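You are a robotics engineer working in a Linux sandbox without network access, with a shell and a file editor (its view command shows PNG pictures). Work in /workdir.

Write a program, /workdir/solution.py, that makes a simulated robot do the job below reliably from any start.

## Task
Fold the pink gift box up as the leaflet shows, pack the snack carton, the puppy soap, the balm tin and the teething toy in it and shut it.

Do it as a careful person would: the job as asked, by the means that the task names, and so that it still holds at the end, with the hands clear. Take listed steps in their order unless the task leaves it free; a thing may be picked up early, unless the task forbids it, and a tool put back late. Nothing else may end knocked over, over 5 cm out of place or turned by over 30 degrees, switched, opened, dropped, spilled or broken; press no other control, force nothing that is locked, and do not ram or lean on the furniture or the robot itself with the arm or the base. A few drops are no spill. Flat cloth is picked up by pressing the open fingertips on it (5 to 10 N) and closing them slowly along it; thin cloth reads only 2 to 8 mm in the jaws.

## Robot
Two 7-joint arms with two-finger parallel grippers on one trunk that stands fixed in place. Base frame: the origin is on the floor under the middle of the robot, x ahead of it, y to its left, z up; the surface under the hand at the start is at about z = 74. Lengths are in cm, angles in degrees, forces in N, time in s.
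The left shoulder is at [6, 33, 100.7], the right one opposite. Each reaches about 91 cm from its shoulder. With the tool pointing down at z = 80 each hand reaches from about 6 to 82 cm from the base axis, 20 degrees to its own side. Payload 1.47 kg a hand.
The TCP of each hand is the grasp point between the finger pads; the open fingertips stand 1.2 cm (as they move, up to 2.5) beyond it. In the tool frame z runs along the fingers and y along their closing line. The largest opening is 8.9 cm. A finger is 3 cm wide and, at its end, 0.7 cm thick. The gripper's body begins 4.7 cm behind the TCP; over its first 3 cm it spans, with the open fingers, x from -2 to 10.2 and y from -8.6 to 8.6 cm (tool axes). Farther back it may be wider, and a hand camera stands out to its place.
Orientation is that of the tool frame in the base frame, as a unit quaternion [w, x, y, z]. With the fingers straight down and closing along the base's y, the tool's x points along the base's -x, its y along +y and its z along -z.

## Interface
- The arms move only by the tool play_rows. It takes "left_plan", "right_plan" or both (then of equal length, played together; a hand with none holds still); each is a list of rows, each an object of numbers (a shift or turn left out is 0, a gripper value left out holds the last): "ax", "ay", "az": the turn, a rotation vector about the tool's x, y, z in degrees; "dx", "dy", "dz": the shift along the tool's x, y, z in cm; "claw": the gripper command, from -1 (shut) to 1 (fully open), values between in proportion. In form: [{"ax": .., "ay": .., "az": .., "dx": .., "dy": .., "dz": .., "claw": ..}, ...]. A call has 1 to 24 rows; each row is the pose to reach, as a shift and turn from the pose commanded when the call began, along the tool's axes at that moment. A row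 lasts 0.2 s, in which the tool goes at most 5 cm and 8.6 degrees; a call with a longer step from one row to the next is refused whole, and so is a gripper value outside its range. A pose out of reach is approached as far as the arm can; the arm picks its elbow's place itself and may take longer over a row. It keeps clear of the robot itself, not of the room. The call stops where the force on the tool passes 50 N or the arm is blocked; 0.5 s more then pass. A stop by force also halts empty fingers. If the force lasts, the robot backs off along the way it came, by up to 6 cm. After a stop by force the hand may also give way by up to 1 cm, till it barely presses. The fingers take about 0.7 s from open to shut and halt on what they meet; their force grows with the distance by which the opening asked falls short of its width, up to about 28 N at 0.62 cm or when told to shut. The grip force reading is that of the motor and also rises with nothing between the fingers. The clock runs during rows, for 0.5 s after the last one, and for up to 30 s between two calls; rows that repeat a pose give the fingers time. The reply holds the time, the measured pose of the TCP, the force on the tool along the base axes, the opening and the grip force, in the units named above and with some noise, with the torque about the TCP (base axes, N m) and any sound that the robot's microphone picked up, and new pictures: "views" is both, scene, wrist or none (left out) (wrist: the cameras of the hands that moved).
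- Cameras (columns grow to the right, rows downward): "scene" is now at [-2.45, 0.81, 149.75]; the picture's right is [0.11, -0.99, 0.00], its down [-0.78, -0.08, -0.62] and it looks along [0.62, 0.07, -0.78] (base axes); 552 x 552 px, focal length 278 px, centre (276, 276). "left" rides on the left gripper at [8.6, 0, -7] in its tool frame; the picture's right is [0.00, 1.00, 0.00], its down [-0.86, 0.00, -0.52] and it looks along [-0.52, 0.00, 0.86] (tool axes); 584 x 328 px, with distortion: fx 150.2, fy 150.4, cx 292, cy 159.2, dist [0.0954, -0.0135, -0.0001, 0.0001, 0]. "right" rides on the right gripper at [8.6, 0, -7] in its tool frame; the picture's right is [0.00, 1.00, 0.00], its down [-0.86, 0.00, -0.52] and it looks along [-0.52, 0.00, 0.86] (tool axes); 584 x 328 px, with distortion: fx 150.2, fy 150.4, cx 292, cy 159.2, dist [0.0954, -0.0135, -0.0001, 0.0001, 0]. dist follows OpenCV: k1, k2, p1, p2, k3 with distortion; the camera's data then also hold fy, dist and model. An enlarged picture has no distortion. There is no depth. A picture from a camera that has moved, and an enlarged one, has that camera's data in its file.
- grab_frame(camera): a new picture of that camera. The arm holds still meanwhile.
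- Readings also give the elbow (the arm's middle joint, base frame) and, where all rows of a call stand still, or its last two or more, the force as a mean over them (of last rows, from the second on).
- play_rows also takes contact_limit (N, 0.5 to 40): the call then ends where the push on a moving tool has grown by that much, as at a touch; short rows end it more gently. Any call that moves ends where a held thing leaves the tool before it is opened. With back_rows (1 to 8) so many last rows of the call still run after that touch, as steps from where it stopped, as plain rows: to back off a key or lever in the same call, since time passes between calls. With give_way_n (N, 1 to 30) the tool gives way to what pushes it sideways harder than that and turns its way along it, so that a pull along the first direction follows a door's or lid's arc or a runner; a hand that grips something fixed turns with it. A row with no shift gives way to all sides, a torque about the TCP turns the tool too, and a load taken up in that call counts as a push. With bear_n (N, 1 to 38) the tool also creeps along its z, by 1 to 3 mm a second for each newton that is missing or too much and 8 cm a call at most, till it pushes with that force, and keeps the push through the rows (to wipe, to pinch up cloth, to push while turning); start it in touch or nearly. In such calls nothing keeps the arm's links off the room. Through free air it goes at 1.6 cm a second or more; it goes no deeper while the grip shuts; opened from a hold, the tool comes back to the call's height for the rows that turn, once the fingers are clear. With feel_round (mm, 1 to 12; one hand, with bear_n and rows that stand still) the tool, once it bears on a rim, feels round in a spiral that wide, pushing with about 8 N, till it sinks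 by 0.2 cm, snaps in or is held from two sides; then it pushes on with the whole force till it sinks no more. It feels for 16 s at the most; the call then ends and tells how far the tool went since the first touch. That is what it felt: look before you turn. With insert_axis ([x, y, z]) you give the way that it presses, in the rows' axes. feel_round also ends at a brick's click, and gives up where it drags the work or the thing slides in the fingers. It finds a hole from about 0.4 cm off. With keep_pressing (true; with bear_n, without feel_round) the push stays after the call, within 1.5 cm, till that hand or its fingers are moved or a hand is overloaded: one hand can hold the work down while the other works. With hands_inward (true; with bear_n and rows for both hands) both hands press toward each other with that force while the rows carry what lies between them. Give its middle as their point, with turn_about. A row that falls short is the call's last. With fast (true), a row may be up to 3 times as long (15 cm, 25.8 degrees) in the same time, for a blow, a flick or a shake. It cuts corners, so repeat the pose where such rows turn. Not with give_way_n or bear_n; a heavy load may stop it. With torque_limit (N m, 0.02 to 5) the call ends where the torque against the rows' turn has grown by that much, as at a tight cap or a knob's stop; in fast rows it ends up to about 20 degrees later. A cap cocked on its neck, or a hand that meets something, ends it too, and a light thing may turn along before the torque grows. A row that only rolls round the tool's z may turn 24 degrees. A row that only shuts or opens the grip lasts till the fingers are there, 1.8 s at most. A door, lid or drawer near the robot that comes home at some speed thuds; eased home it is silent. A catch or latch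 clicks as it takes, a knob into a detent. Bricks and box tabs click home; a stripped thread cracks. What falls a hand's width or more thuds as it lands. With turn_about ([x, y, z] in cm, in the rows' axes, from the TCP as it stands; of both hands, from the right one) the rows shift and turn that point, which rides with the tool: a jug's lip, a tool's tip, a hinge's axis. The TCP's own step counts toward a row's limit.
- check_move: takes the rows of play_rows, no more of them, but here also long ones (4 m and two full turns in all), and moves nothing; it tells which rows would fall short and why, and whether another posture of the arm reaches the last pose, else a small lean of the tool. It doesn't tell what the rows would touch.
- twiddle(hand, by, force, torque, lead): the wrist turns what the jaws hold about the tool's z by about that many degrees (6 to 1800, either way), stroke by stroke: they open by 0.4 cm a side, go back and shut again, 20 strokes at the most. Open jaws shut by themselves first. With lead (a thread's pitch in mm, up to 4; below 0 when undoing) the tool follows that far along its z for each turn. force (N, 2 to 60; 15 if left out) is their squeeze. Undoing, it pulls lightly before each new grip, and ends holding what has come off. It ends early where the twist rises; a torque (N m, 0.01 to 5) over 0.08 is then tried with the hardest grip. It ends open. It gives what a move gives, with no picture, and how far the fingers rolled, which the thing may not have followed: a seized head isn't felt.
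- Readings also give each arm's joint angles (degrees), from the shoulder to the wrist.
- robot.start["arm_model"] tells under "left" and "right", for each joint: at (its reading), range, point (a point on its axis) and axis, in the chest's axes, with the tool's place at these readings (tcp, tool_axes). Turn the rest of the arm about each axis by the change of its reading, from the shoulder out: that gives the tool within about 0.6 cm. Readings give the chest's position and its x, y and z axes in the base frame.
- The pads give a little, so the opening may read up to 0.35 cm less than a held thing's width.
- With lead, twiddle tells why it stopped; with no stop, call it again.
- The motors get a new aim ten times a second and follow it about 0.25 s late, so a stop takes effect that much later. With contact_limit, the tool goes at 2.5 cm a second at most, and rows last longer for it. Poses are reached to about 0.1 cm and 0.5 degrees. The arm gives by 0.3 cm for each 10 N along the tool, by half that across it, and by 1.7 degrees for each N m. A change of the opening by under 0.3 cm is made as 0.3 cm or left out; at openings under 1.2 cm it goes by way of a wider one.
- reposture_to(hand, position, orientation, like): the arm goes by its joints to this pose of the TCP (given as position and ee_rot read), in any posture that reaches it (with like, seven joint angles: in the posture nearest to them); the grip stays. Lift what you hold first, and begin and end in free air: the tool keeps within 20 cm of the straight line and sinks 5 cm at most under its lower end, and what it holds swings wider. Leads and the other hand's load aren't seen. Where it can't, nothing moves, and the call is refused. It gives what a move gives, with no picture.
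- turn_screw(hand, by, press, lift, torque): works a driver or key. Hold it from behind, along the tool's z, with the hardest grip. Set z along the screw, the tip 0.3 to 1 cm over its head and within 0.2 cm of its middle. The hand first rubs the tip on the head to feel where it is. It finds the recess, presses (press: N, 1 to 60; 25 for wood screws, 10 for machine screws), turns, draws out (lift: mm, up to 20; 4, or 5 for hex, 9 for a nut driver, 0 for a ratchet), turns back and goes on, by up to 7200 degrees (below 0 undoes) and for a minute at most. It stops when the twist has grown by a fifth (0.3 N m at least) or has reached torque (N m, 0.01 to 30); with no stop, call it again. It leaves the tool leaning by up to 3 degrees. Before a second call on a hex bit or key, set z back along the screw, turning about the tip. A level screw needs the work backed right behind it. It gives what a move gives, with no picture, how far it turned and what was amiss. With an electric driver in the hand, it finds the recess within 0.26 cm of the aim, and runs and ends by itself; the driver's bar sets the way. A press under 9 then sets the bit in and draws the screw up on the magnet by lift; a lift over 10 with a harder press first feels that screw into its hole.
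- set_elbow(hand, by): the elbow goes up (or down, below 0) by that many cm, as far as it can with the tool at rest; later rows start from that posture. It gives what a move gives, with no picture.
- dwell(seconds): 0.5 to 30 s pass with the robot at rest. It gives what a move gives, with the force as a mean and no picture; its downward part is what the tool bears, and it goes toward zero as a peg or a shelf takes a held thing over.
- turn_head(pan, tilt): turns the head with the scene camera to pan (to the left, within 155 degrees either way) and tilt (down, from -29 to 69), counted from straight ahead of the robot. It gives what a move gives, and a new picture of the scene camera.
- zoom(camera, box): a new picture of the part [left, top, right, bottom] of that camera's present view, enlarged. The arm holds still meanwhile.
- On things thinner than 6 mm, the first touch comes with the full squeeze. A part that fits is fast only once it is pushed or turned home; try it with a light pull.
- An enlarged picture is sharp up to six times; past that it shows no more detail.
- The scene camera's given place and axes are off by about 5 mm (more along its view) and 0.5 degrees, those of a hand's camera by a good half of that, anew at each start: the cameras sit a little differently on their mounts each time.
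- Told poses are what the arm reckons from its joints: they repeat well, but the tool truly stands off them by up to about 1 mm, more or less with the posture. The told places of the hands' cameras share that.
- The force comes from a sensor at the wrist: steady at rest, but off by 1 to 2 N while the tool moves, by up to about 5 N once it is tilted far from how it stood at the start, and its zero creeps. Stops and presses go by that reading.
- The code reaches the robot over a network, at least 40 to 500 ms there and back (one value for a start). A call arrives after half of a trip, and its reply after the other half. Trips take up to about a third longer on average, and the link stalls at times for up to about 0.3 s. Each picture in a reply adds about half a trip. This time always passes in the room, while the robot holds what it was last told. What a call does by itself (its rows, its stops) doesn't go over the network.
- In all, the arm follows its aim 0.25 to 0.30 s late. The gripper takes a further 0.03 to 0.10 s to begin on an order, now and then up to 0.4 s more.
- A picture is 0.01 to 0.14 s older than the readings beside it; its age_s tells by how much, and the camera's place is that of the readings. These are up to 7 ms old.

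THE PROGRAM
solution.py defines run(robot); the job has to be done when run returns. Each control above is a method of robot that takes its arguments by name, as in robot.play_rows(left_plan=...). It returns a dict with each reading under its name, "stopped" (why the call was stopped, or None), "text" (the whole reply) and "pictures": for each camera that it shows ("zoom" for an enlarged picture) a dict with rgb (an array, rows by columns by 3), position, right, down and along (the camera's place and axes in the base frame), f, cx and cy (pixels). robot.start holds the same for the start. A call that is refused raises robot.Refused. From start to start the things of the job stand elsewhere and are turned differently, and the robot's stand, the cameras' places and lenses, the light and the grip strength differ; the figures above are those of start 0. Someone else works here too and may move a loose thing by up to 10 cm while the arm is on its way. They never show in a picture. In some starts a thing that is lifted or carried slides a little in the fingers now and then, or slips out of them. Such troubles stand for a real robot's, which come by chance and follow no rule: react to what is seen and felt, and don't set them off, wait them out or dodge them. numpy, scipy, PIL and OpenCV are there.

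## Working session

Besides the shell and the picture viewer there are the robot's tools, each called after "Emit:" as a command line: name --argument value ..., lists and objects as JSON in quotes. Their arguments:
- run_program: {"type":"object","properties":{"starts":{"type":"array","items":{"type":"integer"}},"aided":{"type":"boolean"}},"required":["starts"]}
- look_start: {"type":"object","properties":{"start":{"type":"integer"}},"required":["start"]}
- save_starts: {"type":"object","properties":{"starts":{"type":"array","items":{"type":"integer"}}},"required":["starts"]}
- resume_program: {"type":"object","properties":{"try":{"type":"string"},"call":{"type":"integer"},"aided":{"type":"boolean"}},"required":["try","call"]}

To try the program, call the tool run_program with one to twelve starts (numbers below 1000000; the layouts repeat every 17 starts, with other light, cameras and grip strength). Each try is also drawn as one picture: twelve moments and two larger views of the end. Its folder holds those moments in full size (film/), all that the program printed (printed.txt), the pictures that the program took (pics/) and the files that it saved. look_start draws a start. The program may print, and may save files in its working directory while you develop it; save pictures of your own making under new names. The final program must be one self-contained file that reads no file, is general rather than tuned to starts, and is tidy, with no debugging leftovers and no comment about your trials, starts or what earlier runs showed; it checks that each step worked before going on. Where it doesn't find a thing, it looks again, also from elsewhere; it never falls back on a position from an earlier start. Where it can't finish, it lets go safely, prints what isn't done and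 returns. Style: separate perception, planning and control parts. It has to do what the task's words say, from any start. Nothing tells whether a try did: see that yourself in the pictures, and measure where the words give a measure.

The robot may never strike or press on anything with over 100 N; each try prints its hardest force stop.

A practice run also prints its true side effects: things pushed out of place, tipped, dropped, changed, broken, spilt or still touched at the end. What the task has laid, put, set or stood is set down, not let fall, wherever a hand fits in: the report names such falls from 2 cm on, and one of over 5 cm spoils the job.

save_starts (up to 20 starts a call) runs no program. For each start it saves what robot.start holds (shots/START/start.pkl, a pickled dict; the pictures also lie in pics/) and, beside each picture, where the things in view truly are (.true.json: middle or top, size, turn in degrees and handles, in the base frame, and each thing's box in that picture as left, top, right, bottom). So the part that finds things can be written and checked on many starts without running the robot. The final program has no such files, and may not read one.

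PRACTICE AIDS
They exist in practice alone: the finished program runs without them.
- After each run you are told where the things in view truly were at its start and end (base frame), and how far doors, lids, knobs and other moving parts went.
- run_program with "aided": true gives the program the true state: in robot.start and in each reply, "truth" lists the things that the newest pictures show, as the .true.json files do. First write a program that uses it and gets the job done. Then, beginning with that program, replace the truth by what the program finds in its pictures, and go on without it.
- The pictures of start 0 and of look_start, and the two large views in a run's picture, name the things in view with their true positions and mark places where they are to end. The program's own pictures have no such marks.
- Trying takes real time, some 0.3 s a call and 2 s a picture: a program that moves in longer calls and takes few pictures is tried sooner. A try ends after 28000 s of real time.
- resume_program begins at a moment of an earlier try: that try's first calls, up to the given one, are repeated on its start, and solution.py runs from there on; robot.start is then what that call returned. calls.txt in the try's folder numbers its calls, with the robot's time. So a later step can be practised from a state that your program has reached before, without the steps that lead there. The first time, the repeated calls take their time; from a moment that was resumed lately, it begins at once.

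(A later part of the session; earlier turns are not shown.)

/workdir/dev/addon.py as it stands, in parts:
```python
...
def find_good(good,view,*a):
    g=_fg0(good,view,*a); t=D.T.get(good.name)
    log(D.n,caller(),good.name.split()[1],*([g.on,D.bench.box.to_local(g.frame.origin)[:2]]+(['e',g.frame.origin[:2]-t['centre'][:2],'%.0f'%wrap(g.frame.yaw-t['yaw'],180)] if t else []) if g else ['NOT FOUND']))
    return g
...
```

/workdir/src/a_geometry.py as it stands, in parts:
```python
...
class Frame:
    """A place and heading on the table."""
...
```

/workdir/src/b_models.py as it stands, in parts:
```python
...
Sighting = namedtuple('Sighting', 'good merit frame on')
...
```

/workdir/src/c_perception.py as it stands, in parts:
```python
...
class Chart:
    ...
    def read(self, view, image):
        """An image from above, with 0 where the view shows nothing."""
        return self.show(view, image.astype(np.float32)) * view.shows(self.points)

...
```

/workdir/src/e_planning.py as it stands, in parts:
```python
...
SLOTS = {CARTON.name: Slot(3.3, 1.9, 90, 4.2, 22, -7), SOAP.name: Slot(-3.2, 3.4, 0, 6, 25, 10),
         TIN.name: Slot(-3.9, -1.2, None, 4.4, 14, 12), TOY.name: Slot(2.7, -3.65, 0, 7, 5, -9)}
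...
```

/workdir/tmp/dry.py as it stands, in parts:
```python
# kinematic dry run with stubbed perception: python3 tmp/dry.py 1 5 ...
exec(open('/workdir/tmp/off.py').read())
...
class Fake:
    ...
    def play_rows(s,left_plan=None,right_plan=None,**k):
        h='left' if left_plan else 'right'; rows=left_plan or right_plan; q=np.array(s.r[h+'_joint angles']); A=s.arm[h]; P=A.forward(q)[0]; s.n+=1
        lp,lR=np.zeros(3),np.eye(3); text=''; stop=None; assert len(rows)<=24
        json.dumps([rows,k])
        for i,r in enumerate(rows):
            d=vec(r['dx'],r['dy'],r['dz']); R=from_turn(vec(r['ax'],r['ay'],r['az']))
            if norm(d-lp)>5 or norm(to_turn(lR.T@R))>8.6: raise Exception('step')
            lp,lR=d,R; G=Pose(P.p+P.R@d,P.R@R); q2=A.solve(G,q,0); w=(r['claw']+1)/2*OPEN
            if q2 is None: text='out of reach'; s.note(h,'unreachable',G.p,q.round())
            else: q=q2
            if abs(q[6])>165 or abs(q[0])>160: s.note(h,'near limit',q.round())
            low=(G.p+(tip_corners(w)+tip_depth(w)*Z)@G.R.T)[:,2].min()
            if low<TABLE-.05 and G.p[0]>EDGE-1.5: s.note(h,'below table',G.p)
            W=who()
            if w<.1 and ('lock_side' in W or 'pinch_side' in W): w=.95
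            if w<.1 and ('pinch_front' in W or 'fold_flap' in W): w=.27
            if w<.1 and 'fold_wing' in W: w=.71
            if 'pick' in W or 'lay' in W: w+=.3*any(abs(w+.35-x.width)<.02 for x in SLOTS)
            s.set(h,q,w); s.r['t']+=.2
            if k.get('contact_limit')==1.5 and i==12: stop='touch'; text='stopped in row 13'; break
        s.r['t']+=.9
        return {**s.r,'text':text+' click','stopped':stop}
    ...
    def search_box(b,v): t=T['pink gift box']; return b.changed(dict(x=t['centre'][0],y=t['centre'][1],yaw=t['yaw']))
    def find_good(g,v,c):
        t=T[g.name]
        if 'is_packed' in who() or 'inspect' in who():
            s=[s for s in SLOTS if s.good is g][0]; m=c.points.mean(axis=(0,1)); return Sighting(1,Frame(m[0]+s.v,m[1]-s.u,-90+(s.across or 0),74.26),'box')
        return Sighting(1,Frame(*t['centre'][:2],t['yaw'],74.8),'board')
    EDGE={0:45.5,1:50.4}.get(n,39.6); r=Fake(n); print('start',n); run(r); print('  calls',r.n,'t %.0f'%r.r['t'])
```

```bash
cd /workdir; cat src/e_planning.py; sed -n 215,370p src/c_perception.py
```

```text
# ======================================================================================================
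# Planning: where the box is worked on, and the hands' poses for each fold, in the box frame
# ======================================================================================================

EDGE_TO_MIDDLE = 2.0
DRAG_POINT, TURN_PER_CM = vec(0, 6, 0), 1.5
LID_HINGE = vec(0, HALF_WIDTH, WALL + HALF_CARD)
FLAP_AT_REST, WING_AT_REST, FLAP_ENTERS = 48, 102, 70


def plan_work_place(edge, clutter):
    """Where the blank juts over the table's edge as near to the right arm as the clutter allows."""
    room = np.vstack([BLANK.rim, [(23.5, v, 0) for v in range(-6, 4)]])
    places = [edge.moved(u, EDGE_TO_MIDDLE) for u in np.arange(2, -6.1, -0.5)]
    return max(places, key=lambda place: min(2.5, clutter.distance(place.to_base(room)).min()))


def plan_slide(start, goal, edge, clutter):
    """The next place on the blank's way to the goal, round the clutter.

    Under two fingertips the blank only turns while it also slides, so a wide turn needs a detour.
    """
    first, last, turn = start.to_base(DRAG_POINT), goal.to_base(DRAG_POINT), wrap(goal.yaw - start.yaw)

    def frame(point, turned):
        return Frame(*(point - rot(Z, start.yaw + turned) @ DRAG_POINT)[:2], start.yaw + turned)

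    def route(spot, rate):
        out, back = norm(spot - first), norm(last - spot)
        midway = np.clip(turn * out / (out + back + 1e-6), -rate * out, rate * out)
        final = midway + np.clip(turn - midway, -TURN_PER_CM * back, TURN_PER_CM * back)
        frames = [frame(first + (spot - first) * t, midway * t) for t in (0.25, 0.5, 0.75, 1)]
        frames += [frame(spot + (last - spot) * t, midway + (final - midway) * t) for t in (0.3, 0.6, 0.9)]
        gaps = clutter.distance(np.array([each.to_base(BLANK.rim[::4]) for each in frames])).min(axis=1)
        cost = (out + 1.1 * back + np.interp(abs(turn - final), [0.6, 1.2, 180], [0, 15, 550])
                + 8 * (np.maximum(0, 2.5 - gaps) ** 2).sum())
        part = min(1, 12 / (out + 1e-6))
        return cost, frame(first + (spot - first) * part, midway * part)

    spots = [edge.to_base((u, v, 0)) for u in range(-12, 5, 4) for v in range(8, 21, 4)]
    routes = [route(spot, rate) for spot in spots if norm(spot - first) > 3 for rate in (TURN_PER_CM, 0)]
    return min(routes + [route(last, TURN_PER_CM)], key=lambda found: found[0])[1]


def leaning(toward_u, toward_v, camera):
    """Fingers down with the camera at a bearing, then the hand leant toward u and v by these angles."""
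    upright = rot(Z, camera) @ np.diag([1.0, -1, -1])
    return from_turn(vec(-toward_v, toward_u, 0)) @ upright


def outward(side):
    return 90 - 90 * side


def tips_at(point, R, w=0, spot=(0, 0, 0)):
    """The pose that puts a spot of the hand, counted from between the fingertips, at a point."""
    return Pose(vec(*point) - R @ (vec(*spot) + tip_depth(w) * Z), R, w)


def touching_spot(R, corners, normal, softness=0.03):
    """Where the corners first meet a face with this normal."""
    height = corners @ R.T @ normal
    return np.average(corners, axis=0, weights=np.exp((height.min() - height) / softness))


def tips_against(point, normal, R):
    """Shut fingertips that touch a panel over a point of its middle plane."""
    return tips_at(point + normal * (HALF_CARD - (tip_corners() @ R.T @ normal).min()), R)


def holding_pose(side, u, v, w=0):
    R = leaning(side * 25, 0, outward(side))
    return tips_at((side * u, v, 0.5), R, w, touching_spot(R, tip_corners(w), Z))


def back_lift_pose(box, angle, aside=0):
    """Left fingertips behind the far end of the lid, with the back wall at an angle.

    The fingers lie flat, or the card would slide off them; for a far box the hand swings toward the robot.
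    """
    up, behind = vec(0, cos(angle), sin(angle)), vec(0, sin(angle), -cos(angle))
    swing = np.interp(box.origin[0], [47, 53], [0, 8]) * np.interp(angle, [30, 60], [1, 0])
    R = rot(Z, swing) @ leaning(-np.interp(angle, [8, 16, 35, 65, 120], [56, 71, 71, 55, 35]), 0, 90)
    return tips_against(vec(-5.5 - aside, HALF_WIDTH, HALF_CARD) + 19.2 * up, behind, R)


def back_press_pose(angle, radius=4.6):
    """Left fingertips on the outside of the back wall."""
    up, behind = vec(0, cos(angle), sin(angle)), vec(0, sin(angle), -cos(angle))
    R = leaning(-20, np.interp(angle, [80, 95, 110, 120, 150], [45, 33, 18, 8, 0]), 90)
    point = vec(-4.5, HALF_WIDTH, HALF_CARD) + radius * up + HALF_CARD * behind
    return tips_at(point, R, 0, touching_spot(R, tip_corners(), behind))


def front_wall_pose(angle):
    """The side of the right fingers on the outside of the front wall."""
    up, before = vec(0, -cos(angle), sin(angle)), vec(0, -sin(angle), -cos(angle))
    lean, overlap = np.interp(angle, [40, 120], [38, 28]), np.interp(angle, [0, 25, 50], [2.0, 1.5, 1.1])
    slant = max(0, 90 - lean - angle)
    point = (vec(5, -HALF_WIDTH, HALF_CARD) + up * (5.75 - overlap * cos(slant))
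             + before * (HALF_CARD + overlap * sin(slant)))
    return tips_at(point, leaning(0, -lean, 90), 0, (1.5, 0, 0))


def back_ear_pose(side, angle):
    """Shut fingertips low on the outside of a back ear."""
    along, normal = vec(side * cos(angle), -sin(angle), 0), vec(side * sin(angle), cos(angle), 0)
    R = leaning(side * np.interp(angle, [0, 90, 115, 160], [30, 35, 27, 5]),
                np.interp(angle, [0, 40, 90, 115, 160], [15, 10, -10, -17, -25]), outward(side))
    radius = np.interp(angle, [40, 90], [4.8, 3.9])
    pose = tips_against(vec(side * EAR_HINGE, HALF_WIDTH, 0) + radius * along, normal, R)
    return shifted(pose, 0, 0, 0.6 - (tip_corners() @ R[2]).min())


def front_ear_pose(side, angle):
    """One finger on the outside of a front ear and the other before the front wall, to pinch both."""
    along, normal = vec(side * cos(angle), sin(angle), 0), vec(side * sin(angle), -cos(angle), 0)
    R = leaning(side * np.interp(angle, [0, 60, 120], [18, 12, 3]), np.interp(angle, [20, 90], [-7, 0]),
                outward(side))
    finger = np.sign(R[1, 1])
    corners = tip_corners(0, [finger])
    tip = 3.6 * along - R @ touching_spot(R, corners, normal, 0.35)
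    tip += normal * (HALF_CARD - ((tip + corners @ R.T) @ normal).min())
    w = max(tip[1] + HALF_CARD + np.interp(angle, [95, 125], [1.8, 0]), 1.3)
    point = (side * EAR_HINGE + tip[0], tip[1] - HALF_WIDTH, np.interp(angle, [90, 125], [0.7, 2.0]))
    return tips_at(point, R, w, (0, finger * w / 2, 0))


def side_wall_top(side, v, raised):
    return vec(side * (HALF_LENGTH + WALL * cos(raised)), v, HALF_CARD + WALL * sin(raised))


def side_roll_pose(side, v, raised, rolled, lean, radius=None, lean_v=0, w=4.5, top=None):
    """The inner finger on the inner wall, which is rolled by an angle against the raised outer wall.

    With no radius the finger's back pushes the panel's free edge; with no opening the outer finger
    rests on the outer wall.
    """
    def direction(angle):
        return vec(side * cos(angle), 0, sin(angle))

    if top is None:
        top = (np.interp(rolled, [0, 30, 115, 180], [0, 16, 105, 90]) if raised > 45
               else np.interp(rolled, [0, 30, 180], [0, 16, 170]))
    R = leaning(side * lean, lean_v, 90)
    finger = -side * np.sign(R[0, 1])
    crest, normal = side_wall_top(side, v, raised), direction(raised + rolled - 90)
    if radius is not None:
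        spot = touching_spot(R, tip_corners(0, [finger]), normal, 0.05)
    elif raised + rolled + lean < 90:
        radius, spot = 5.57, vec(0, finger * 1.25, -2.2)
    else:
        radius, spot = 4.27, vec(0, finger * 1.25, -0.9)
    tip = (crest + WALL_TOP * direction(raised + top) + radius * direction(raised + rolled)
           + HALF_CARD * normal - R @ spot)
    tip[1] = v
    if w is None:
        w = max((tip - crest) @ (finger * R[:, 1]) + HALF_CARD, 0.5)
    return tips_at(tip, R, w, (0, finger * w / 2, 0))


def side_raise_pose(side, v, raised, lean, lean_v):
    """The outer finger's pad under the top of the outer wall."""
    R = leaning(side * lean, lean_v, 90)
    return tips_at(side_wall_top(side, v, raised), R, 4.5, (0, side * np.sign(R[0, 1]) * 2.1, -1.2))


def side_pinch_pose(side):
    return tips_at((side * 8.5, -2, 3.2), leaning(0, -15, 90), 3)


def front_pinch_pose(side):
    return tips_at((side * 3.2, -HALF_WIDTH, 3.3), leaning(side * 8, 0, outward(side)), 2.4)


def with_lid(box, pose):
    """A pose planned for an upright lid, moved to where the lid stands."""
    turn = rot(X, box['back'] + box['lid'] - 90)
    hinge = vec(0, HALF_WIDTH + WALL * cos(box['back']), LID_HINGE[2])
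    return Pose(hinge + turn @ (pose.p - LID_HINGE), turn @ pose.R, pose.w)


def flap_pose(angle, w=0):
    """The right hand gripping the tuck flap from its side."""
    turn = rot(X, angle)
    point = LID_HINGE + LID_LENGTH * Z + turn @ vec(4.2, 0, 2.4)
    return tips_at(point, turn @ leaning(70, 0, 0))._replace(w=w)


def wing_pose(side, angle):
    """One pad on the outside of a wing and the other behind the lid, to pinch both."""
    R = leaning(side * 45, 0, outward(side))
    hinge = vec(side * WING_HINGE, HALF_WIDTH - np.interp(angle, [0, 30, 70, 110], [0, 0.6, 0.6, 0]), 13.2)
    radius = np.interp(angle, [0, 60, 110, 170], [3.6, 4.1, 4.1, 3.2])
    point = hinge + radius * vec(side * cos(angle), -sin(angle), 0)
    w = max(HALF_WIDTH + HALF_CARD - point[1] + np.interp(angle, [100, 130], [1.2, 0]), 1.3) * (angle < 170)
    return tips_at(point, R, w, (-1.4, -np.sign(R[1, 1]) * w / 2, 0))


def lid_grip_pose(lid, flap, lean, w=None, gap=0.1, radius=3.2):
    """The left hand astride the lid's front crease: one finger bends the flap in, one is on the lid."""
    R = leaning(-5, -lean, 180)
    finger = -np.sign(R[1, 1])
    crease = LID_HINGE + rot(X, lid) @ vec(3, 0, LID_LENGTH)
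    _, flap_normal, flap_along = rot(X, lid + flap).T
    tip = crease + radius * flap_along
    tip += flap_normal * (HALF_CARD - (tip_corners(0, [finger]) @ R.T @ flap_normal).min())
    if w is None:
        lid_normal = rot(X, lid) @ Y
        w = (HALF_CARD + gap - (tip - crease) @ lid_normal) / (-finger * R[:, 1] @ lid_normal)
    return tips_at(tip, R, w, (0, finger * w / 2, 0))


def lid_press_pose(lid):
    """The rear finger of the left hand on top of the lid, the other one well before the front wall."""
    R = leaning(-5, -13, 180)
    return tips_at(LID_HINGE + rot(X, lid) @ vec(3, HALF_CARD, 6.4), R, 8.6, (0, 4.3 * np.sign(R[1, 1]), 0))


def backstop_pose():
    """Right fingertips behind the back wall."""
    R = leaning(48, 14, 90)
    return tips_at((4, HALF_WIDTH + HALF_CARD, 2.3), R, 0, touching_spot(R, tip_corners(), Y))


# Where each good lies in the box: one layer, clear of the lid's wings and flap. The jaws close along u,
# at the bearing 'across' in the good's own frame (None: any). The hand pitches toward its camera, away
# from the open lid, and rolls away from the nearer side wall.
Slot = namedtuple('Slot', 'u v across width pitch roll')
SLOTS = {CARTON.name: Slot(3.3, 1.9, 90, 4.2, 22, -7), SOAP.name: Slot(-3.2, 3.4, 0, 6, 25, 10),
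         TIN.name: Slot(-3.9, -1.2, None, 4.4, 14, 12), TOY.name: Slot(2.7, -3.65, 0, 7, 5, -9)}
BESIDE_BOX, LAYING_WRIST, JAW_PLAY = vec(26, -2, 0), -130, 1.6


def grip_pose(camera, w, pitch, roll):
    """The hand round a good that touches the ground at the origin."""
    R = rot(Z, camera) @ rot(-X, roll) @ leaning(pitch, 0, 0)
    return tips_at((0.45 - (tip_corners(w) @ R[2]).min()) * Z, R, w)


def laying_pose(slot):
    return shifted(grip_pose(-90, slot.width, slot.pitch, slot.roll), slot.u, slot.v, 2 * HALF_CARD)


def fingers_clear(grip, neighbours):
    """Whether the opened fingers get down beside the neighbouring goods."""
    w = min(OPEN, grip.w + JAW_PLAY)
    corners = grip.p + (tip_corners(w) + tip_depth(w) * Z) @ grip.R.T
    return all(cv2.pointPolygonTest(part.astype(np.float32), corner[:2], True) < -0.3
               for other in neighbours for part in other.good.parts for corner in other.frame.to_local(corners))


def plan_grip(slot, place, neighbours, arm):
    """The most regular free grip on a good that the arm reaches, also from above; None if there is none."""
    reach = bearing(place.origin - arm.points[0]) - place.yaw
    cameras = reach + np.arange(80, 231, 30) if slot.across is None else [slot.across + 90, slot.across - 90]

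    def oddness(choice):
        camera, twist, pitch, roll = choice
        wrist = np.interp(wrap(camera + twist - reach), [-180, -140, 100, 130, 155, 180], [14, 5, 3, 0, 0, 14])
        return abs(twist) + 0.5 * abs(pitch) + 1.5 * abs(roll) + wrist

    choices = itertools.product(cameras, (0, -8, 8), (0, -10, 10, 20, 28), (0, -7, 7, -14, 14))
    for camera, twist, pitch, roll in sorted(choices, key=oddness):
        grip = place.pose_to_base(grip_pose(camera + twist, slot.width, slot.pitch + pitch, roll))
        if fingers_clear(grip, neighbours) and arm.reaches(shifted(grip, 0, 0, 7)) and arm.reaches(grip):
            return grip
    return None


def plan_pull(point, neighbours, box):
    """A short pull that takes a good away from its neighbours, and toward the side of the box."""
    def room(pull):
        nearest = min((norm(point + pull - other.frame.origin) for other in neighbours), default=0)
        return min(nearest, 11) - 0.2 * norm(point + pull - box.to_base(BESIDE_BOX + 5 * Y))

    return max((vec(*step, 0) for step in disc(3.5)), key=room)


def plan_room(box, grip):
    """How far the box has to go to the left for the hand to get down to a grip."""
    points = box.carry(BLANK.points, BLANK.owners)[::3, None]
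    balls = np.vstack([hand_hull(shifted(grip, 0, 0, height)._replace(w=OPEN)) for height in (0, 7, 14)])

    def gap(shift):
        return min(0.5, (norm(points - shift * box.R[:, 0] - balls[:, :3]) - balls[:, 3]).min())

    return max(range(0, 15, 2), key=gap)


def plan_carry(start, wrist, point, heading, arm):
    """A way that keeps a good level: to a point, then round to a heading as the wrist's range allows."""
    swing = bearing(point - arm.points[0]) - bearing(start.p - arm.points[0])
    roughly = wrist - LAYING_WRIST
    turn = roughly + wrap(heading - bearing(np.cross(Z, start.R[:, 1])) - swing - roughly)
    return [Pose(point, rot(Z, swing + angle) @ start.R) for angle in sweep(turn / 4, turn, 30)]


def agreement(box, view):
    """The share of the box's edges that a view bears out."""
    found, count = Edges(box, view).support(0.3)
    return found / max(count, 60)


def scan_crease(box, view, name):
    """The box with that angle of one crease which the picture bears out best."""
    def merit(angle):
        found, count = Edges(box.changed({name: angle}), view).support(0.25)
        return found - (0.8 if name == 'lid' else 0.4) * count - 0.06 * abs(angle - box[name])

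    angles = np.arange(0, 106, 1.5) if name in ('front', 'back', 'lid') else np.arange(-40, 111, 3.0)
    return box.changed({name: max(angles, key=merit)})


def measure_box(box, view, unknown):
    """Fit the box near where it was, with no guess for the angles of the unknown creases."""
    if unknown:
        moved = {i for name in unknown for i in BLANK.carried_by(name)}
        box = fit_box(box, [view], [i for i in range(len(BLANK.names)) if i not in moved])
    for name in unknown:
        box = scan_crease(box, view, name)
    return fit_box(box, [view])


def looks_shut(box, view):
    """Whether a view from the right bears out a shut box, with nothing standing up before its left rim."""
    shut = fit_box(box.changed({'lid': 90, 'flap': 90}), [view])
    found, count = Edges(shut, view, BLANK.carried_by('left outer')).support(0.3)
    return shut['lid'] > 86 and agreement(shut, view) > 0.75 and found > 0.7 * max(count, 15)


def match_shape(evidence, chart, centre, radius, yaws, draw):
    """Slide and turn a shape that stands at centre over a chart, till it covers the positive evidence.

    Gives how well it does (about 1 at best) and its place.
    """
    patch = Chart.around(centre, radius, chart.cell)
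    rim, results = np.ones([2 * round(0.07 * radius / chart.cell) + 1] * 2, np.uint8), []
    for yaw in yaws:
        weights = draw(patch, yaw).astype(np.float32)
        template = np.where(weights > 0, weights, -np.sign(cv2.dilate(weights, rim)))
        _, merit, _, (column, row) = cv2.minMaxLoc(cv2.matchTemplate(evidence, template, cv2.TM_CCORR))
        results.append((merit, np.abs(template).sum(), chart.x[row, column], chart.y[row, column], yaw))
    merit, area, x, y, yaw = max(results)
    return merit / max(area, 1), Frame(x + radius, y + radius, yaw, centre[2])


def search_box(box, view):
    """Look all over the table for the outline of the box, folded as it is."""
    def draw(patch, yaw):
        return patch.draw(map(view.drop, box.changed({'yaw': yaw}).outlines()))

    chart = Chart((0, 130), (-50, 90))
    _, found = match_shape(chart.read(view, 2 * view.pink - 1), chart, box.origin, 35, range(-270, 90, 4), draw)
    return box.changed(found.place())


def surface_around(view, point):
    """What a thing lies on, by the colour next to it."""
    ring = point + np.column_stack([disc(4), np.zeros(24)])
    pixels = view.project(ring[view.shows(ring)])
    colours = np.column_stack([sample(view.rgb[..., channel], pixels) for channel in range(3)])
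    hue, vividness = hue_and_vividness(colours[colours.max(axis=1) > 55])
    votes = {'table': vividness < 0.04, 'board': (np.abs(hue + 68) < 22) & (vividness > 0.05),
             'box': (np.abs(hue - 20) < 30) & (vividness > 0.05)}
    return max(votes, key=lambda name: votes[name].sum())


def find_good(good, view, chart, surface=None):
    """Find a good within a chart by its colour, and fit its outline; None if it isn't there."""
    hue, vividness = hue_and_vividness(view.rgb)
    light = view.rgb.max(axis=2)
    own = (hue > good.hues[0]) & (hue < good.hues[1]) & (vividness > good.vividness) & (light > 20)
    label = good.labelled & ((vividness < 0.06) | (np.abs(hue - good.pale_hue) < 24)) & (light > 55)

    def fit(place, reach, cell, yaws):
        def draw(patch, yaw):
            """The sides, which have no label, count twice."""
            frame = Frame(*centre[:2], yaw, centre[2])
            prisms = [view.drop(frame.to_base([[(*corner, z) for corner in part] for z in (0, good.height)]),
                                centre[2])[..., :2].astype(np.float32) for part in good.parts]
            whole = patch.draw(cv2.convexHull(np.vstack(prism))[:, 0] for prism in prisms)
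            return 2 * whole - whole * patch.draw(top for _, top in prisms)

        on = surface or surface_around(view, place)
        centre = view.drop(place, SURFACES[on])
        around = Chart.around(centre, 6.5 + reach, cell)
        # A white label stands out from the board and from the box, but not from the table.
        evidence = around.read(view, np.select([own, label], [2.5, -0.3] if on == 'table' else [1, 0.5], -1))
        return Sighting(good, *match_shape(evidence, around, centre, 6.5, yaws, draw), on)

    spots = chart.read(view, own)
    near, wide = (cv2.GaussianBlur(spots, (0, 0), spread / chart.cell, borderType=cv2.BORDER_CONSTANT)
                  for spread in (2, 6))
    density = near - 2.5 * wide
    candidates = []
    while density.max() > 0.015 and len(candidates) < 6:
        peak = chart.points.reshape(-1, 3)[density.argmax()]
        density[norm(chart.points - peak) < 7] = 0
        candidates.append(fit(peak, 3, 0.2, range(0, 180, 10)))
    candidates.sort(key=lambda found: -found.merit)
    refined = [fit(found.frame.origin, 1, 0.07, found.frame.yaw + np.arange(-10.5, 11, 1.5))
               for found in candidates[:2]]
    best = max(refined, key=lambda found: found.merit, default=None)
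    return best if best and best.merit > 0.25 else None


def find_table_edge(view):
    """A frame on the table's near edge, headed like a box whose front is along it; None if not seen."""
    chart = Chart((25, 70), (-30, 55), cell=0.2)
    rgb = cv2.blur(chart.show(view, view.rgb), (5, 1))
    light = rgb.mean(axis=2)
    table = (hue_and_vividness(rgb)[1] < 0.04) & (light > 100) & view.shows(chart.points)
    table_beyond = np.all([np.roll(table, -rows, axis=0) for rows in range(3, 25, 3)], axis=0)
    rise = (np.roll(light, -1, axis=0) - np.roll(light, 1, axis=0)) / (light + 10)
    evidence = np.clip(rise, 0, 0.3) * table_beyond
    ys, xs, lines = chart.y[0, ::3], np.arange(30, 62, 0.1), []
    for turn in np.arange(-5, 5.1, 0.2):
        points = np.dstack(np.broadcast_arrays(xs[:, None] - (ys - 20) * sin(turn), ys))
        merit = sample(evidence, chart.pixels(points), 0).mean(axis=1)
        lines.append((merit.max(), xs[merit.argmax()], turn))
    merit, x, turn = max(lines)
    return Frame(x, 20, turn - 90) if merit > 0.015 else None


def chart_table_top(view, edge):
    """A chart of the table top, at the height of the goods, from the table's right end on."""
    near = edge.origin[0] + 2
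    chart = Chart((near, near + 40), (-44, -37))
    rgb = chart.show(view, view.rgb)
    table = (hue_and_vividness(rgb)[1] < 0.03) & (rgb.mean(axis=2) > 100) & view.shows(chart.points)
    right_end = chart.y[0, (table - 0.1).sum(axis=0).cumsum().argmin()]
    return Chart((near, near + 48), (right_end + 2, 55), TABLE + 1.5)


class Clutter:
    """Everything on the table but the box, as a map of distances."""

    def __init__(self, view, box, edge):
        self.chart = chart = Chart((10, 115), (-45, 80))
        rgb = chart.show(view, cv2.GaussianBlur(view.rgb, (0, 0), 1))
        light = rgb.mean(axis=2)
        contrast = cv2.morphologyEx(light, cv2.MORPH_GRADIENT, np.ones((3, 3), np.uint8)) / (light + 10)
        card = cv2.dilate(chart.draw([view.drop(outline) for outline in box.outlines()]), np.ones((7, 7)))
        taken = (((hue_and_vividness(rgb)[1] > 0.06) | (contrast > 0.15)) & view.shows(chart.points)
                 & (card == 0) & (edge.to_local(chart.points)[..., 1] > 1.5))
        _, labels, stats, _ = cv2.connectedComponentsWithStats(taken.astype(np.uint8))
        taken &= stats[labels, cv2.CC_STAT_AREA] > 20
        self.distances = chart.distances(taken)

    def distance(self, points):
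        return sample(self.distances, self.chart.pixels(points), 0)
```

```bash
cd /workdir; python3 - <<'E'
s=open('tmp/dry.py').read()
s=s.replace("def find_good(g,v,c):","def find_good(g,v,c,*a):")
s=s.replace("s=[s for s in SLOTS if s.good is g][0]; m=c.points.mean(axis=(0,1)); return Sighting(1,","s=SLOTS[g.name]; m=c.points.mean(axis=(0,1)); return Sighting(g,1,")
s=s.replace("return Sighting(1,Frame(*t","return Sighting(g,1,Frame(*t")
s=s.replace("for x in SLOTS)","for x in SLOTS.values())")
open('tmp/dry.py','w').write(s)
E
time python3 tmp/dry.py 1 5 12; cat dev/addon.py; cat dev/x1.py dev/x2.py; cat tmp/res.py; cat tmp/reg.py
```

```text
start 1
The gift box is folded, packed and shut.
  calls 390 t 867
start 5
The gift box is folded, packed and shut.
  calls 367 t 809
start 12
The gift box is folded, packed and shut.
  calls 396 t 858


# ---------------- dev add-on
import inspect, pickle, builtins, traceback, time
np.set_printoptions(precision=2, suppress=True, linewidth=200)
_LOG=open('log.txt','w'); _CL=open('detail.txt','w'); _PK=open('views.pkl','wb')
def log(*a): s=' '.join(map(str,a)); builtins.print(s,file=_LOG,flush=True); builtins.print('#',s,file=_CL,flush=True)
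class D: n=0; T={}; A={}; bench=None; view=None; CLOSE=False
_NM={'front wall':'front','back wall':'back','lid':'lid','tuck flap':'flap'}
for s_ in('right','left'):
    for a_,b_ in(('front ear',)*2,('back ear',)*2,('outer wall','outer'),('wall top','top'),('inner wall','inner'),('lid wing','wing')): _NM[s_+' '+a_]=s_+' '+b_
def short(n): return n if ' ' not in n else n[0].upper()+''.join(w[0] for w in n.split()[1:])
def caller():
    f=inspect.currentframe(); o=[]
    while f:
        if type(f.f_locals.get('self')).__name__ in('Bench','Folder','Packer','Closer') and f.f_code.co_name not in('move','shift','run','<lambda>','_track','roll','<genexpr>'): o.append(f.f_code.co_name)
        f=f.f_back
    return '.'.join(o[::-1])
_call0=Link.call
def _call(self,control,**k):
    try: r=_call0(self,control,**k)
    except self.robot.Refused as e: D.n+=1; log(D.n,caller(),'REFUSED',str(e)[:200]); raise
    D.n+=1; ch=[]
    if control=='zoom': D.pic=r['pictures']['zoom']
    for t in r.get('truth') or []:
        o=D.T.get(t['name']); D.T[t['name']]=t
        if 'now' in t:
            n=_NM[t['name'][14:]]
            if abs(t['now']-D.A.get(n,0))>1.4: ch.append('%s=%.0f'%(short(n),t['now'])); D.A[n]=t['now']
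        elif o and 'centre' in t and (norm(vec(*o['centre'])-t['centre'])>.11 or o.get('tilt')!=t.get('tilt')): ch.append('%s(%s,%s,%s y%d t%s)'%(t['name'].split()[-1],*t['centre'],t['yaw'],t.get('tilt')))
    skip=('stops so far','t:','left_','right_','chest','head pan','left joints allow','right joints allow')
    ex=' | '.join(l for l in r['text'].split('\n') if l and not l.startswith(skip)) if control!='zoom' else ''
    ex=ex.replace("the force on the tool changed by as much as was asked; the commanded pose now lies on the row's line, as far along as the tool got",'TOUCH').replace('; the commanded pose is now the measured one','')
    h='left' if 'left_plan' in k else 'right' if 'right_plan' in k else k.get('hand')
    if control!='zoom': builtins.print(D.n,caller(),*([h[0].upper(),'F%.0f,%.0f,%.0f'%tuple(r[h+'_ft_force']),'w%.2f'%r[h+'_width']] if h else [control]),*ch,*(['|'+','.join('%d'%q for q in r[h+'_joint angles'])] if h else []),file=_CL,flush=True)
    if ex: log(D.n,caller(),ex[:150])
    return r
Link.call=_call
_move0=Hand.move
def _move(self,way,*a,**k):
    way=list(way); goal=self._rows(way,4,7.5)[-1]; ok=_move0(self,way,*a,**k); e=norm(self.pose().p-goal.p); er=norm(to_turn(self.pose().R.T@goal.R))
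    if ok and 'bear_n' not in k and (e>1.2 or er>5): log(D.n,caller(),self.name,'SHORT %.1f cm %.0f deg'%(e,er),self.reading('joint angles').round())
    return ok
Hand.move=_move
_look0=Link.look
def _look(self,name,*a,**k):
    v=D.view=_look0(self,name,*a,**k); b=D.bench
    pickle.dump(dict(pic={**D.pic,'rgb':cv2.imencode('.jpg',D.pic['rgb'],[cv2.IMWRITE_JPEG_QUALITY,96,cv2.IMWRITE_JPEG_SAMPLING_FACTOR,cv2.IMWRITE_JPEG_SAMPLING_FACTOR_444])[1]},n=D.n,who=caller(),name=name,hull=v.hull,cams={n:dict(c.__dict__) for n,c in self.cameras.items()},state=b and b.box and b.box.state,edge=b and b.edge and b.edge.place(),work=b and b.work and b.work.place(),truth=dict(D.T),hands={s:tuple(h.pose()) for s,h in self.hands.items()}),_PK); _PK.flush()
    return v
Link.look=_look
def boxerr(box):
    t=D.T.get('pink gift box')
    return 'e(%.2f %.2f %.1f)'%(*(box.origin[:2]-t['centre'][:2]),wrap(box.yaw-t['yaw'])) if t else ''
_track0=Bench.track
def _track(self,*u,**k):
    b=_track0(self,*u,**k); w=self.work or b; tr={_NM[n[14:]]:t['now'] for n,t in D.T.items() if 'now' in t}
    an=['%s=%.0f%s'%(short(n),b[n],'/%.0f'%tr[n] if n in tr else '') for n in BLANK.names[1:] if n in u or (n in tr and abs(tr[n]-b[n])>5 and n in b.loose_creases())]
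    if D.CLOSE and u and 'ear' in u[0]:
        v=D.view; self.link.look('scene',b.outlines()[BLANK.names.index(u[0])],7); D.view=v
    log(D.n,caller(),'%.1f %.1f %.1f'%(*w.to_local(b.origin)[:2],wrap(b.yaw-w.yaw)),boxerr(b),'%.2f'%_ag0(b,D.view),*an)
    return b
Bench.track=_track
_init0=Bench.__init__
def _init(self,*a): _init0(self,*a); D.bench=self
Bench.__init__=_init
_ag0=agreement
def agreement(box,view):
    a=_ag0(box,view)
    if a<.8: log(D.n,caller(),'NOFIT',view.camera.name,'%.2f'%a,boxerr(box))
    return a
_survey0=Bench.survey
def _survey(self):
    _survey0(self); log('edge %.1f %.1f work'%(self.edge.origin[0],self.edge.yaw),self.work.origin[:2],boxerr(self.box))
    cv2.imwrite('clutter.png',np.clip(self.clutter.distances*40,0,255).astype(np.uint8)[::-1,::-1])
Bench.survey=_survey
def print(*a): log('PRINT',*a); builtins.print(*a)
def guarded(f):
    def run(robot):
        try: f(robot)
        except Exception: log(traceback.format_exc()[-900:])
        log('END calls',D.n,'t',D.bench and D.bench.link.readings['t'])
    return run
_fg0=find_good
def find_good(good,view,*a):
    g=_fg0(good,view,*a); t=D.T.get(good.name)
    log(D.n,caller(),good.name.split()[1],*([g.on,D.bench.box.to_local(g.frame.origin)[:2]]+(['e',g.frame.origin[:2]-t['centre'][:2],'%.0f'%wrap(g.frame.yaw-t['yaw'],180)] if t else []) if g else ['NOT FOUND']))
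    return g
_holds0=Packer.holds
def _holds(self): builtins.print('   grip',self.hand.reading('gripper_force'),self.hand.pose().w,file=_CL); return _holds0(self)
Packer.holds=_holds
run=guarded(run)
@guarded
def run(robot):
    b=resume(robot); b.work=Frame(**b.box.place()); Packer(b).run(); Closer(b).run()
exec(open('/workdir/tmp/off.py').read())
run,n=sys.argv[1],int(sys.argv[2])
R=load(run); k=max(i for i in R if i<=n); r=R[k]
box=Box(r['state'])
if r['name']=='scene': box=fit_box(box,[view(r)])
L=lambda v: v.tolist() if hasattr(v,'tolist') else v
cams={n:{a:L(b) for a,b in c.items()} for n,c in r['cams'].items()}
src=open('/workdir/dev/lib0.py').read(); G={}; exec(src.split('import builtins')[0],G)
work=r.get('work') or dict(x=Frame(**r['edge']).to_base((2,2,0))[0],y=Frame(**r['edge']).to_base((2,2,0))[1],yaw=r['edge']['yaw'])
F=lambda d:{a:float(b) for a,b in d.items()}
open('/workdir/dev/state.py','w').write('''
def resume(robot):
    CAMS=%r
    s=dict(robot.dwell(seconds=.5)); s['arm_model']=%r; s['chest position']=[0,0,100.7]
    class Rb:
        start=s
        def __getattr__(self,a): return getattr(robot,a)
    l=Link.__new__(Link); l.robot=Rb(); l.readings=s; l.hands={side:Hand(l,side) for side in HAND}; l.cameras={}; l.clicks=0; D.n=%d
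    for n,c in CAMS.items():
        l.cameras[n]=Camera.__new__(Camera); l.cameras[n].__dict__.update({a:np.array(b) if isinstance(b,list) else b for a,b in c.items()})
    for h in l.hands.values():
        if h.aim.w<1.2: h.aim=h.aim._replace(w=0)
    l.head=Pose(np.array(%r),np.array(%r))
    b=Bench(l); b.box=Box(%r); b.edge=Frame(**%r); b.work=Frame(**%r); b.table_top=Chart((b.edge.origin[0]+2,b.edge.origin[0]+50),(-38,55),75.5); b.track(); return b
'''%(cams,G['MODEL'],n+1,*[L(x) for x in view([x for x in R.values() if x['name']=='scene'][0]).told[:2]],F(box.state),F(r['edge']),F(work)))
print(k,r['who'],{a:round(b,1) for a,b in F(box.state).items() if abs(b)>2})
# regression of find_good on all run views (pack.*) and shots
exec(open('/workdir/tmp/off.py').read())
import collections
from multiprocessing import Pool
import os
GOODS=eval(os.environ.get('G','CARTON,SOAP,TIN,TOY')+',')
def err(g,f,t):
    if f is None: return None
    return (norm(f.frame.origin[:2]-t['centre'][:2]),0 if g is TIN else abs(wrap(f.frame.yaw-t['yaw'],180)),f.on,f.merit)
def dorun(run):
    out=[]; R=load(run); T0=json.load(open(glob.glob('/workdir/shots/%d/pics/*scene.true.json'%(int(run.split('start')[1])%17))[0])); T0={t['name']:t for t in (T0 if isinstance(T0,list) else T0['things'])}; seen=collections.Counter()
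    r0=[r for r in R.values() if r['who']=='calibrate.look_at_table']; e=list(R.values())[-1]['edge']; top=chart_table_top(view(r0[0]),Frame(**e)) if r0 else Chart((e['x']+2,e['x']+50),(-38,55),75.5)
    for n,r in R.items():
        who=r['who']
        if not who.startswith('pack.') or 'track' in who or who.endswith('lay'): continue
        seen[who]+=1
        if seen[who]>(5 if run[-2:] not in ("26","29") else 9): continue
        v=view(r)
        for g in GOODS:
            t=r['truth'].get(g.name)
            if not t: continue
            c=vec(*t['centre'])
            if not v.shows(c+np.array([(a,b,1) for a in(-2.5,2.5) for b in (-2.5,2.5)])).all() or c[2]>77: continue
            inbox=norm(c[:2]-(r['state']['x'],r['state']['y']))<9
            if inbox!=who.endswith('is_packed'): continue
            if 'sight' in who and not inbox and norm((c-r['hands'][RIGHT][0])[:2])>(4 if 'pick' in who else 12): continue
            ch=top if 'search' in who else top.part(c,15)
            out.append((run,n,who.split('.')[1],g.name.split()[1],err(g,find_good(g,v,ch),t)))
    return out
def doshot(d):
    out=[]; s=pickle.load(open(d+'/start.pkl','rb'))
    T={t['name']:t for t in (lambda j:j if isinstance(j,list) else j['things'])(json.load(open(d+'/pics/000_scene.true.json')))}
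    for cam in ('scene','right'):
        p=dict(s['pictures'][cam]); c=Camera(cam,p,[1]*6)
        if cam!='scene':
            K=np.array([[p['f'],0,p['cx']-.5],[0,p.get('fy',p['f']),p['cy']-.5],[0,0,1]]); K2=K.copy(); K2[1,1]=p['f']
            p['rgb']=cv2.undistort(p['rgb'],K,np.array(p['dist']),None,K2)
        v=View(c,p,[b for sd,h in HAND.items() if h!=cam for b in ARM[sd].hull(vec(*s[h+'_joint angles']),Pose(vec(*s[h+'_position']),Rotation.from_quat(np.roll(s[h+'_ee_rot'],-1)).as_matrix(),8.9))])
        if cam=='scene': e=find_table_edge(v) or Frame(45,20,-90); top=chart_table_top(v,e); out.append((d[-3:],int(d.split('/')[-1])%17,'top',round(e.origin[0]),round(top.y.min())))
        for g in GOODS:
            t=T.get(g.name)
            if not t or not v.shows(vec(*t['centre'])+np.array([(a,b,1) for a in(-3,3) for b in (-3,3)])).all(): continue
            out.append((d[-3:],0,cam,g.name.split()[1],err(g,find_good(g,v,top),t)))
    return out
if __name__=='__main__':
    runs=[d.split('/')[-1] for a in sys.argv[1:] if a!='s' for d in sorted(glob.glob('/workdir/runs/%s_*'%a))]
    with Pool(2) as p: res=sum(p.map(dorun,runs),[])+(sum(p.map(doshot,sorted(glob.glob('/workdir/shots/*'))),[]) if 's' in sys.argv else [])
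    G=collections.defaultdict(list)
    0 and print(*[(k,[r[4] for r in res if r[2]=='top' and r[1]==k]) for k in range(17)])
    for r in res:
        if r[2]=='top': continue
        e=r[4]; lim=(2.5,20) if r[2] in('scene','right') else (1,12)
        if e is None or e[0]>lim[0] or e[1]>lim[1] or (e[2]=='box')!=(r[2]=='is_packed'): print('BAD',*r[:4],e and '%.1f %d %s %.2f'%e)
        else: G[r[2],r[3]].append((*e[:2],-e[3]))
    for k,x in sorted(G.items()): print(*k,len(x),np.median(x,axis=0),np.max(x,axis=0))
real	0m21.874s
user	0m21.531s
sys	0m0.540s
```

```bash
cd /workdir; tmp/lg 053_start31 | sed -n '/pack/p' | head -40; python3 tmp/res.py 053_start31 240 && ./mk state x2
```

```text
209 pack.search carton board [32.06 19.25] e [ 0.01 -0.01] -2
213 pack.approach.sight carton board [32.1  19.33] e [ 0.09 -0.06] 0
216 pack.pick.sight carton board [32.25 19.48] e [ 0.24 -0.21] 3
221 pack.lay -0.0 -0.0 -0.6 e(-0.06 -0.02 -1.0) 0.99
224 pack.lay row 3 (right hand): TOUCH
229 pack.is_packed.sight carton box [3.44 2.99] e [ 0.87 -0.02] -0
232 pack.search soap board [33.12 27.33] e [ 0.3  -0.21] -2
234 pack.approach.sight soap board [32.92 27.18] e [ 0.15 -0.01] 2
237 pack.pick.sight soap board [32.99 27.3 ] e [ 0.26 -0.08] 2
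243 pack.search soap board [30.13 14.44] e [ 0.16 -0.  ] 0
245 pack.approach.sight soap board [30.23 14.56] e [ 0.28 -0.1 ] 0
247 pack.pick row 7 (right hand): TOUCH
248 pack.pick.sight soap board [30.38 14.66] e [ 0.37 -0.25] -2
252 pack.search soap board [30.2  14.44] e [ 0.16 -0.07] 0
254 pack.approach.sight soap board [30.24 14.58] e [ 0.29 -0.11] 0
256 pack.pick row 7 (right hand): TOUCH
257 pack.pick.sight soap board [30.4  14.71] e [ 0.42 -0.27] -2
261 pack.search soap board [30.15 14.44] e [ 0.16 -0.02] 0
263 pack.approach.sight soap board [30.18 14.5 ] e [ 0.22 -0.06] 0
265 pack.pick row 7 (right hand): TOUCH
266 pack.pick.sight soap board [30.35 14.7 ] e [ 0.41 -0.22] -1
270 pack.search soap board [30.2  14.44] e [ 0.16 -0.07] 0
272 pack.approach.sight soap board [30.29 14.46] e [ 0.18 -0.16] -1
274 pack.pick row 7 (right hand): TOUCH
275 pack.pick.sight soap table [31.36 15.53] e [ 1.23 -1.25] 0
PRINT Not done: pack the goods, shut the box (could not pack the puppy soap).
237 pack.pick.sight {'front': 90.1, 'back': 87.3, 'lid': 2.5, 'flap': 3.1, 'left front ear': 91.0, 'left back ear': 88.6, 'left outer': 90.0, 'left top': 90.0, 'left inner': 90.0, 'left wing': 2.7, 'right front ear': 91.1, 'right back ear': 88.3, 'right outer': 90.0, 'right top': 90.0, 'right inner': 90.0, 'right wing': 2.4, 'x': 47.9, 'y': 14.0, 'yaw': -91.0}
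1953 solution.py
```

Emit:
resume_program --try "053_start31" --call 240 --aided true

```text
start 31: the program ran to its end; ended at 944 s after 153 calls; force stops 0; side effects: none; picture: runs/054_start31/film.png
truly, at the start (base frame, cm): pink gift box middle [57.8, 22.8, 74.1], turned -108.0 degrees; snack carton middle [66.6, -18.4, 75.8], turned -127.0 degrees; pink gift box inside top [58.2, 22.7, 74.3], turned -108.0 degrees; puppy soap middle [74.4, -19.4, 75.7], turned -120.0 degrees; balm tin middle [63.3, -11.2, 75.7], turned -124.0 degrees; teething toy middle [55.9, -10.7, 75.7], turned -119.0 degrees; pink gift box right front ear middle [46.1, 14.9, 74.1], turned to -0.0 degrees (shut 90.0, open 0.0); pink gift box right outer wall middle [54.2, 11.6, 74.1], turned to -0.0 degrees (shut 90.0, open 0.0); pink gift box right wall top middle [53.2, 8.5, 74.1], turned to 0.0 degrees (shut 90.0, open 0.0); pink gift box front wall middle [49.4, 25.5, 74.1], turned to 0.0 degrees (shut 90.0, open 0.0); pink gift box right inner wall middle [52.2, 5.5, 74.1], turned to 0.0 degrees (shut 90.0, open 0.0); pink gift box right back ear middle [62.6, 9.5, 74.1], turned to 0.0 degrees (shut 90.0, open 0.0); gift goods board middle [65.0, -15.5, 74.6], turned -124.0 degrees; pink gift box back wall middle [66.2, 20.1, 74.1], turned to -0.0 degrees (shut 90.0, open 0.0); pink gift box left front ear middle [53.0, 36.0, 74.1], turned to -0.0 degrees (shut 90.0, open 0.0); pink gift box left outer wall middle [61.4, 34.0, 74.1], turned to -0.0 degrees (shut 90.0, open 0.0)
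truly, at the end (base frame, cm): pink gift box middle [47.7, 14.0, 74.1], turned -93.0 degrees; snack carton middle [49.7, 10.2, 75.3], turned -3.0 degrees; pink gift box inside top [48.1, 14.0, 74.3], turned -93.0 degrees; puppy soap middle [51.4, 17.3, 75.2], turned -95.0 degrees; balm tin middle [46.7, 18.2, 75.2], turned -54.0 degrees; teething toy middle [44.1, 11.4, 75.2], turned -94.0 degrees; pink gift box left wall top middle [48.0, 22.5, 79.9], turned to 93.2 degrees (shut 90.0, open 0.0); pink gift box left front ear middle [44.7, 22.7, 76.9], turned to 89.5 degrees (shut 90.0, open 0.0); pink gift box left outer wall middle [48.0, 22.9, 77.1], turned to 89.6 degrees (shut 90.0, open 0.0); pink gift box left lid wing middle [48.0, 21.3, 77.8], turned to 101.9 degrees (shut 90.0, open 0.0); pink gift box left inner wall middle [48.0, 22.2, 77.1], turned to 87.0 degrees (shut 90.0, open 0.0); pink gift box right wall top middle [47.3, 5.5, 79.9], turned to 93.8 degrees (shut 90.0, open 0.0); pink gift box left back ear middle [51.3, 22.4, 76.9], turned to 89.5 degrees (shut 90.0, open 0.0); pink gift box right outer wall middle [47.3, 5.2, 77.1], turned to 89.6 degrees (shut 90.0, open 0.0); pink gift box right front ear middle [44.0, 5.7, 76.9], turned to 89.5 degrees (shut 90.0, open 0.0); pink gift box right inner wall middle [47.3, 5.9, 77.1], turned to 86.3 degrees (shut 90.0, open 0.0)
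truly, parts that move: pink gift box right front ear turns from 90 (shut) to 0 (open) degrees: -0 at the start, -50.5 to 154.9 on the way, 89.5 at the end; pink gift box right outer wall turns from 90 (shut) to 0 (open) degrees: -0 at the start, -0 to 90.5 on the way, 89.6 at the end; pink gift box right wall top turns from 90 (shut) to 0 (open) degrees: 0 at the start, -0.4 to 125.8 on the way, 93.8 at the end; pink gift box front wall turns from 90 (shut) to 0 (open) degrees: 0 at the start, -0.1 to 152.4 on the way, 89.9 at the end; pink gift box right inner wall turns from 90 (shut) to 0 (open) degrees: 0 at the start, 0 to 109.8 on the way, 86.3 at the end; pink gift box right back ear turns from 90 (shut) to 0 (open) degrees: 0 at the start, -32.5 to 148.5 on the way, 89.5 at the end; pink gift box back wall turns from 90 (shut) to 0 (open) degrees: -0 at the start, -0.7 to 149.2 on the way, 90.5 at the end; pink gift box left front ear turns from 90 (shut) to 0 (open) degrees: -0 at the start, -50.5 to 150.2 on the way, 89.5 at the end
```

```bash
cd /workdir; tmp/lg 054_start31 | cut -c1-140
```

```text
242  -0.1 0.0 -0.6 e(-0.04 0.00 -1.0) 0.99
245 pack_next.search.find_all carton NOT FOUND
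245 pack_next.search.find_all soap board [30.17 14.4 ] e [ 0.15 -0.  ] 0
245 pack_next.search.find_all tin board [24.8  16.15] e [0.48 0.03] -86
245 pack_next.search.find_all toy board [24.56  8.54] e [0.18 0.01] 0
247 pack_next.approach.sight toy board [24.49  8.38] e [0.03 0.08] -1
250 pack_next.pick.sight toy board [24.48  8.28] e [-0.07  0.09] -1
254 pack_next.lay 0.0 -0.0 0.0 e(-0.05 0.00 -1.0) 0.99
257 pack_next.lay row 4 (right hand): TOUCH
262 pack_next.is_packed.sight toy box [ 2.6  -2.98] e [0.63 0.05] 1
265 pack_next.search.find_all carton NOT FOUND
265 pack_next.search.find_all soap board [30.17 14.37] e [ 0.12 -0.1 ] 0
265 pack_next.search.find_all tin board [24.81 16.  ] e [0.24 0.03] -85
269 pack_next.approach.sight tin board [25.05 15.86] e [ 0.09 -0.21] -58
272 pack_next.pick.sight tin board [24.95 15.83] e [ 0.07 -0.11] -74
276 pack_next.lay -0.0 -0.1 0.1 e(-0.10 0.02 -0.8) 0.99
279 pack_next.lay row 4 (right hand): TOUCH
284 pack_next.is_packed.sight tin box [-4.2  -0.74] e [0.82 0.33] 34
287 pack_next.search.find_all carton NOT FOUND
287 pack_next.search.find_all soap board [30.21 14.51] e [ 0.17 -0.  ] -0
289 pack_next.approach.sight soap board [30.2  14.42] e [0.08 0.01] -2
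292 pack_next.pick.sight soap board [30.22 14.32] e [-0.02 -0.01] -0
296 pack_next.lay 0.1 -0.2 0.4 e(-0.13 -0.01 -0.6) 0.99
304 pack_next.is_packed.sight soap box [-3.53  3.92] e [0.52 0.08] -2
307 pack_next.search.find_all carton NOT FOUND
314 pack_next.search.find_all carton box [3.78 2.15] e [0.08 0.09] -2
318 pack_next.is_packed.sight carton box [3.82 2.28] e [0.21 0.05] -0
325 hold_front.pinch_front.hover 0.1 -0.2 0.3 e(-0.10 -0.02 -0.6) 0.97
329 hold_front 0.0 -0.2 -0.3 e(-0.05 -0.02 -1.3) 0.94
338 fold_wing 0.1 -0.1 -0.5 e(-0.06 0.05 -0.5) 0.94 Lw=103/172
346 hold_front.pinch_front.hover 0.1 -0.2 -0.2 e(-0.13 -0.03 -0.2) 0.98
350 hold_front 0.2 -0.1 -0.8 e(-0.11 -0.06 -0.7) 0.96
359 fold_flap 0.1 -0.0 -1.2 e(-0.08 0.03 -1.2) 0.93
368 fold_wing -0.1 0.0 -0.9 e(-0.03 0.13 -0.9) 0.95 Rw=102/172
371 release_front left SHORT 1.5 cm 0 deg [ 30.  -6. -11. 146.  11.  38.  99.]
374 shut_lid.back_up 0.0 -0.2 -0.2 e(-0.15 -0.01 -0.2) 0.99
END calls 393 t 943.4
```

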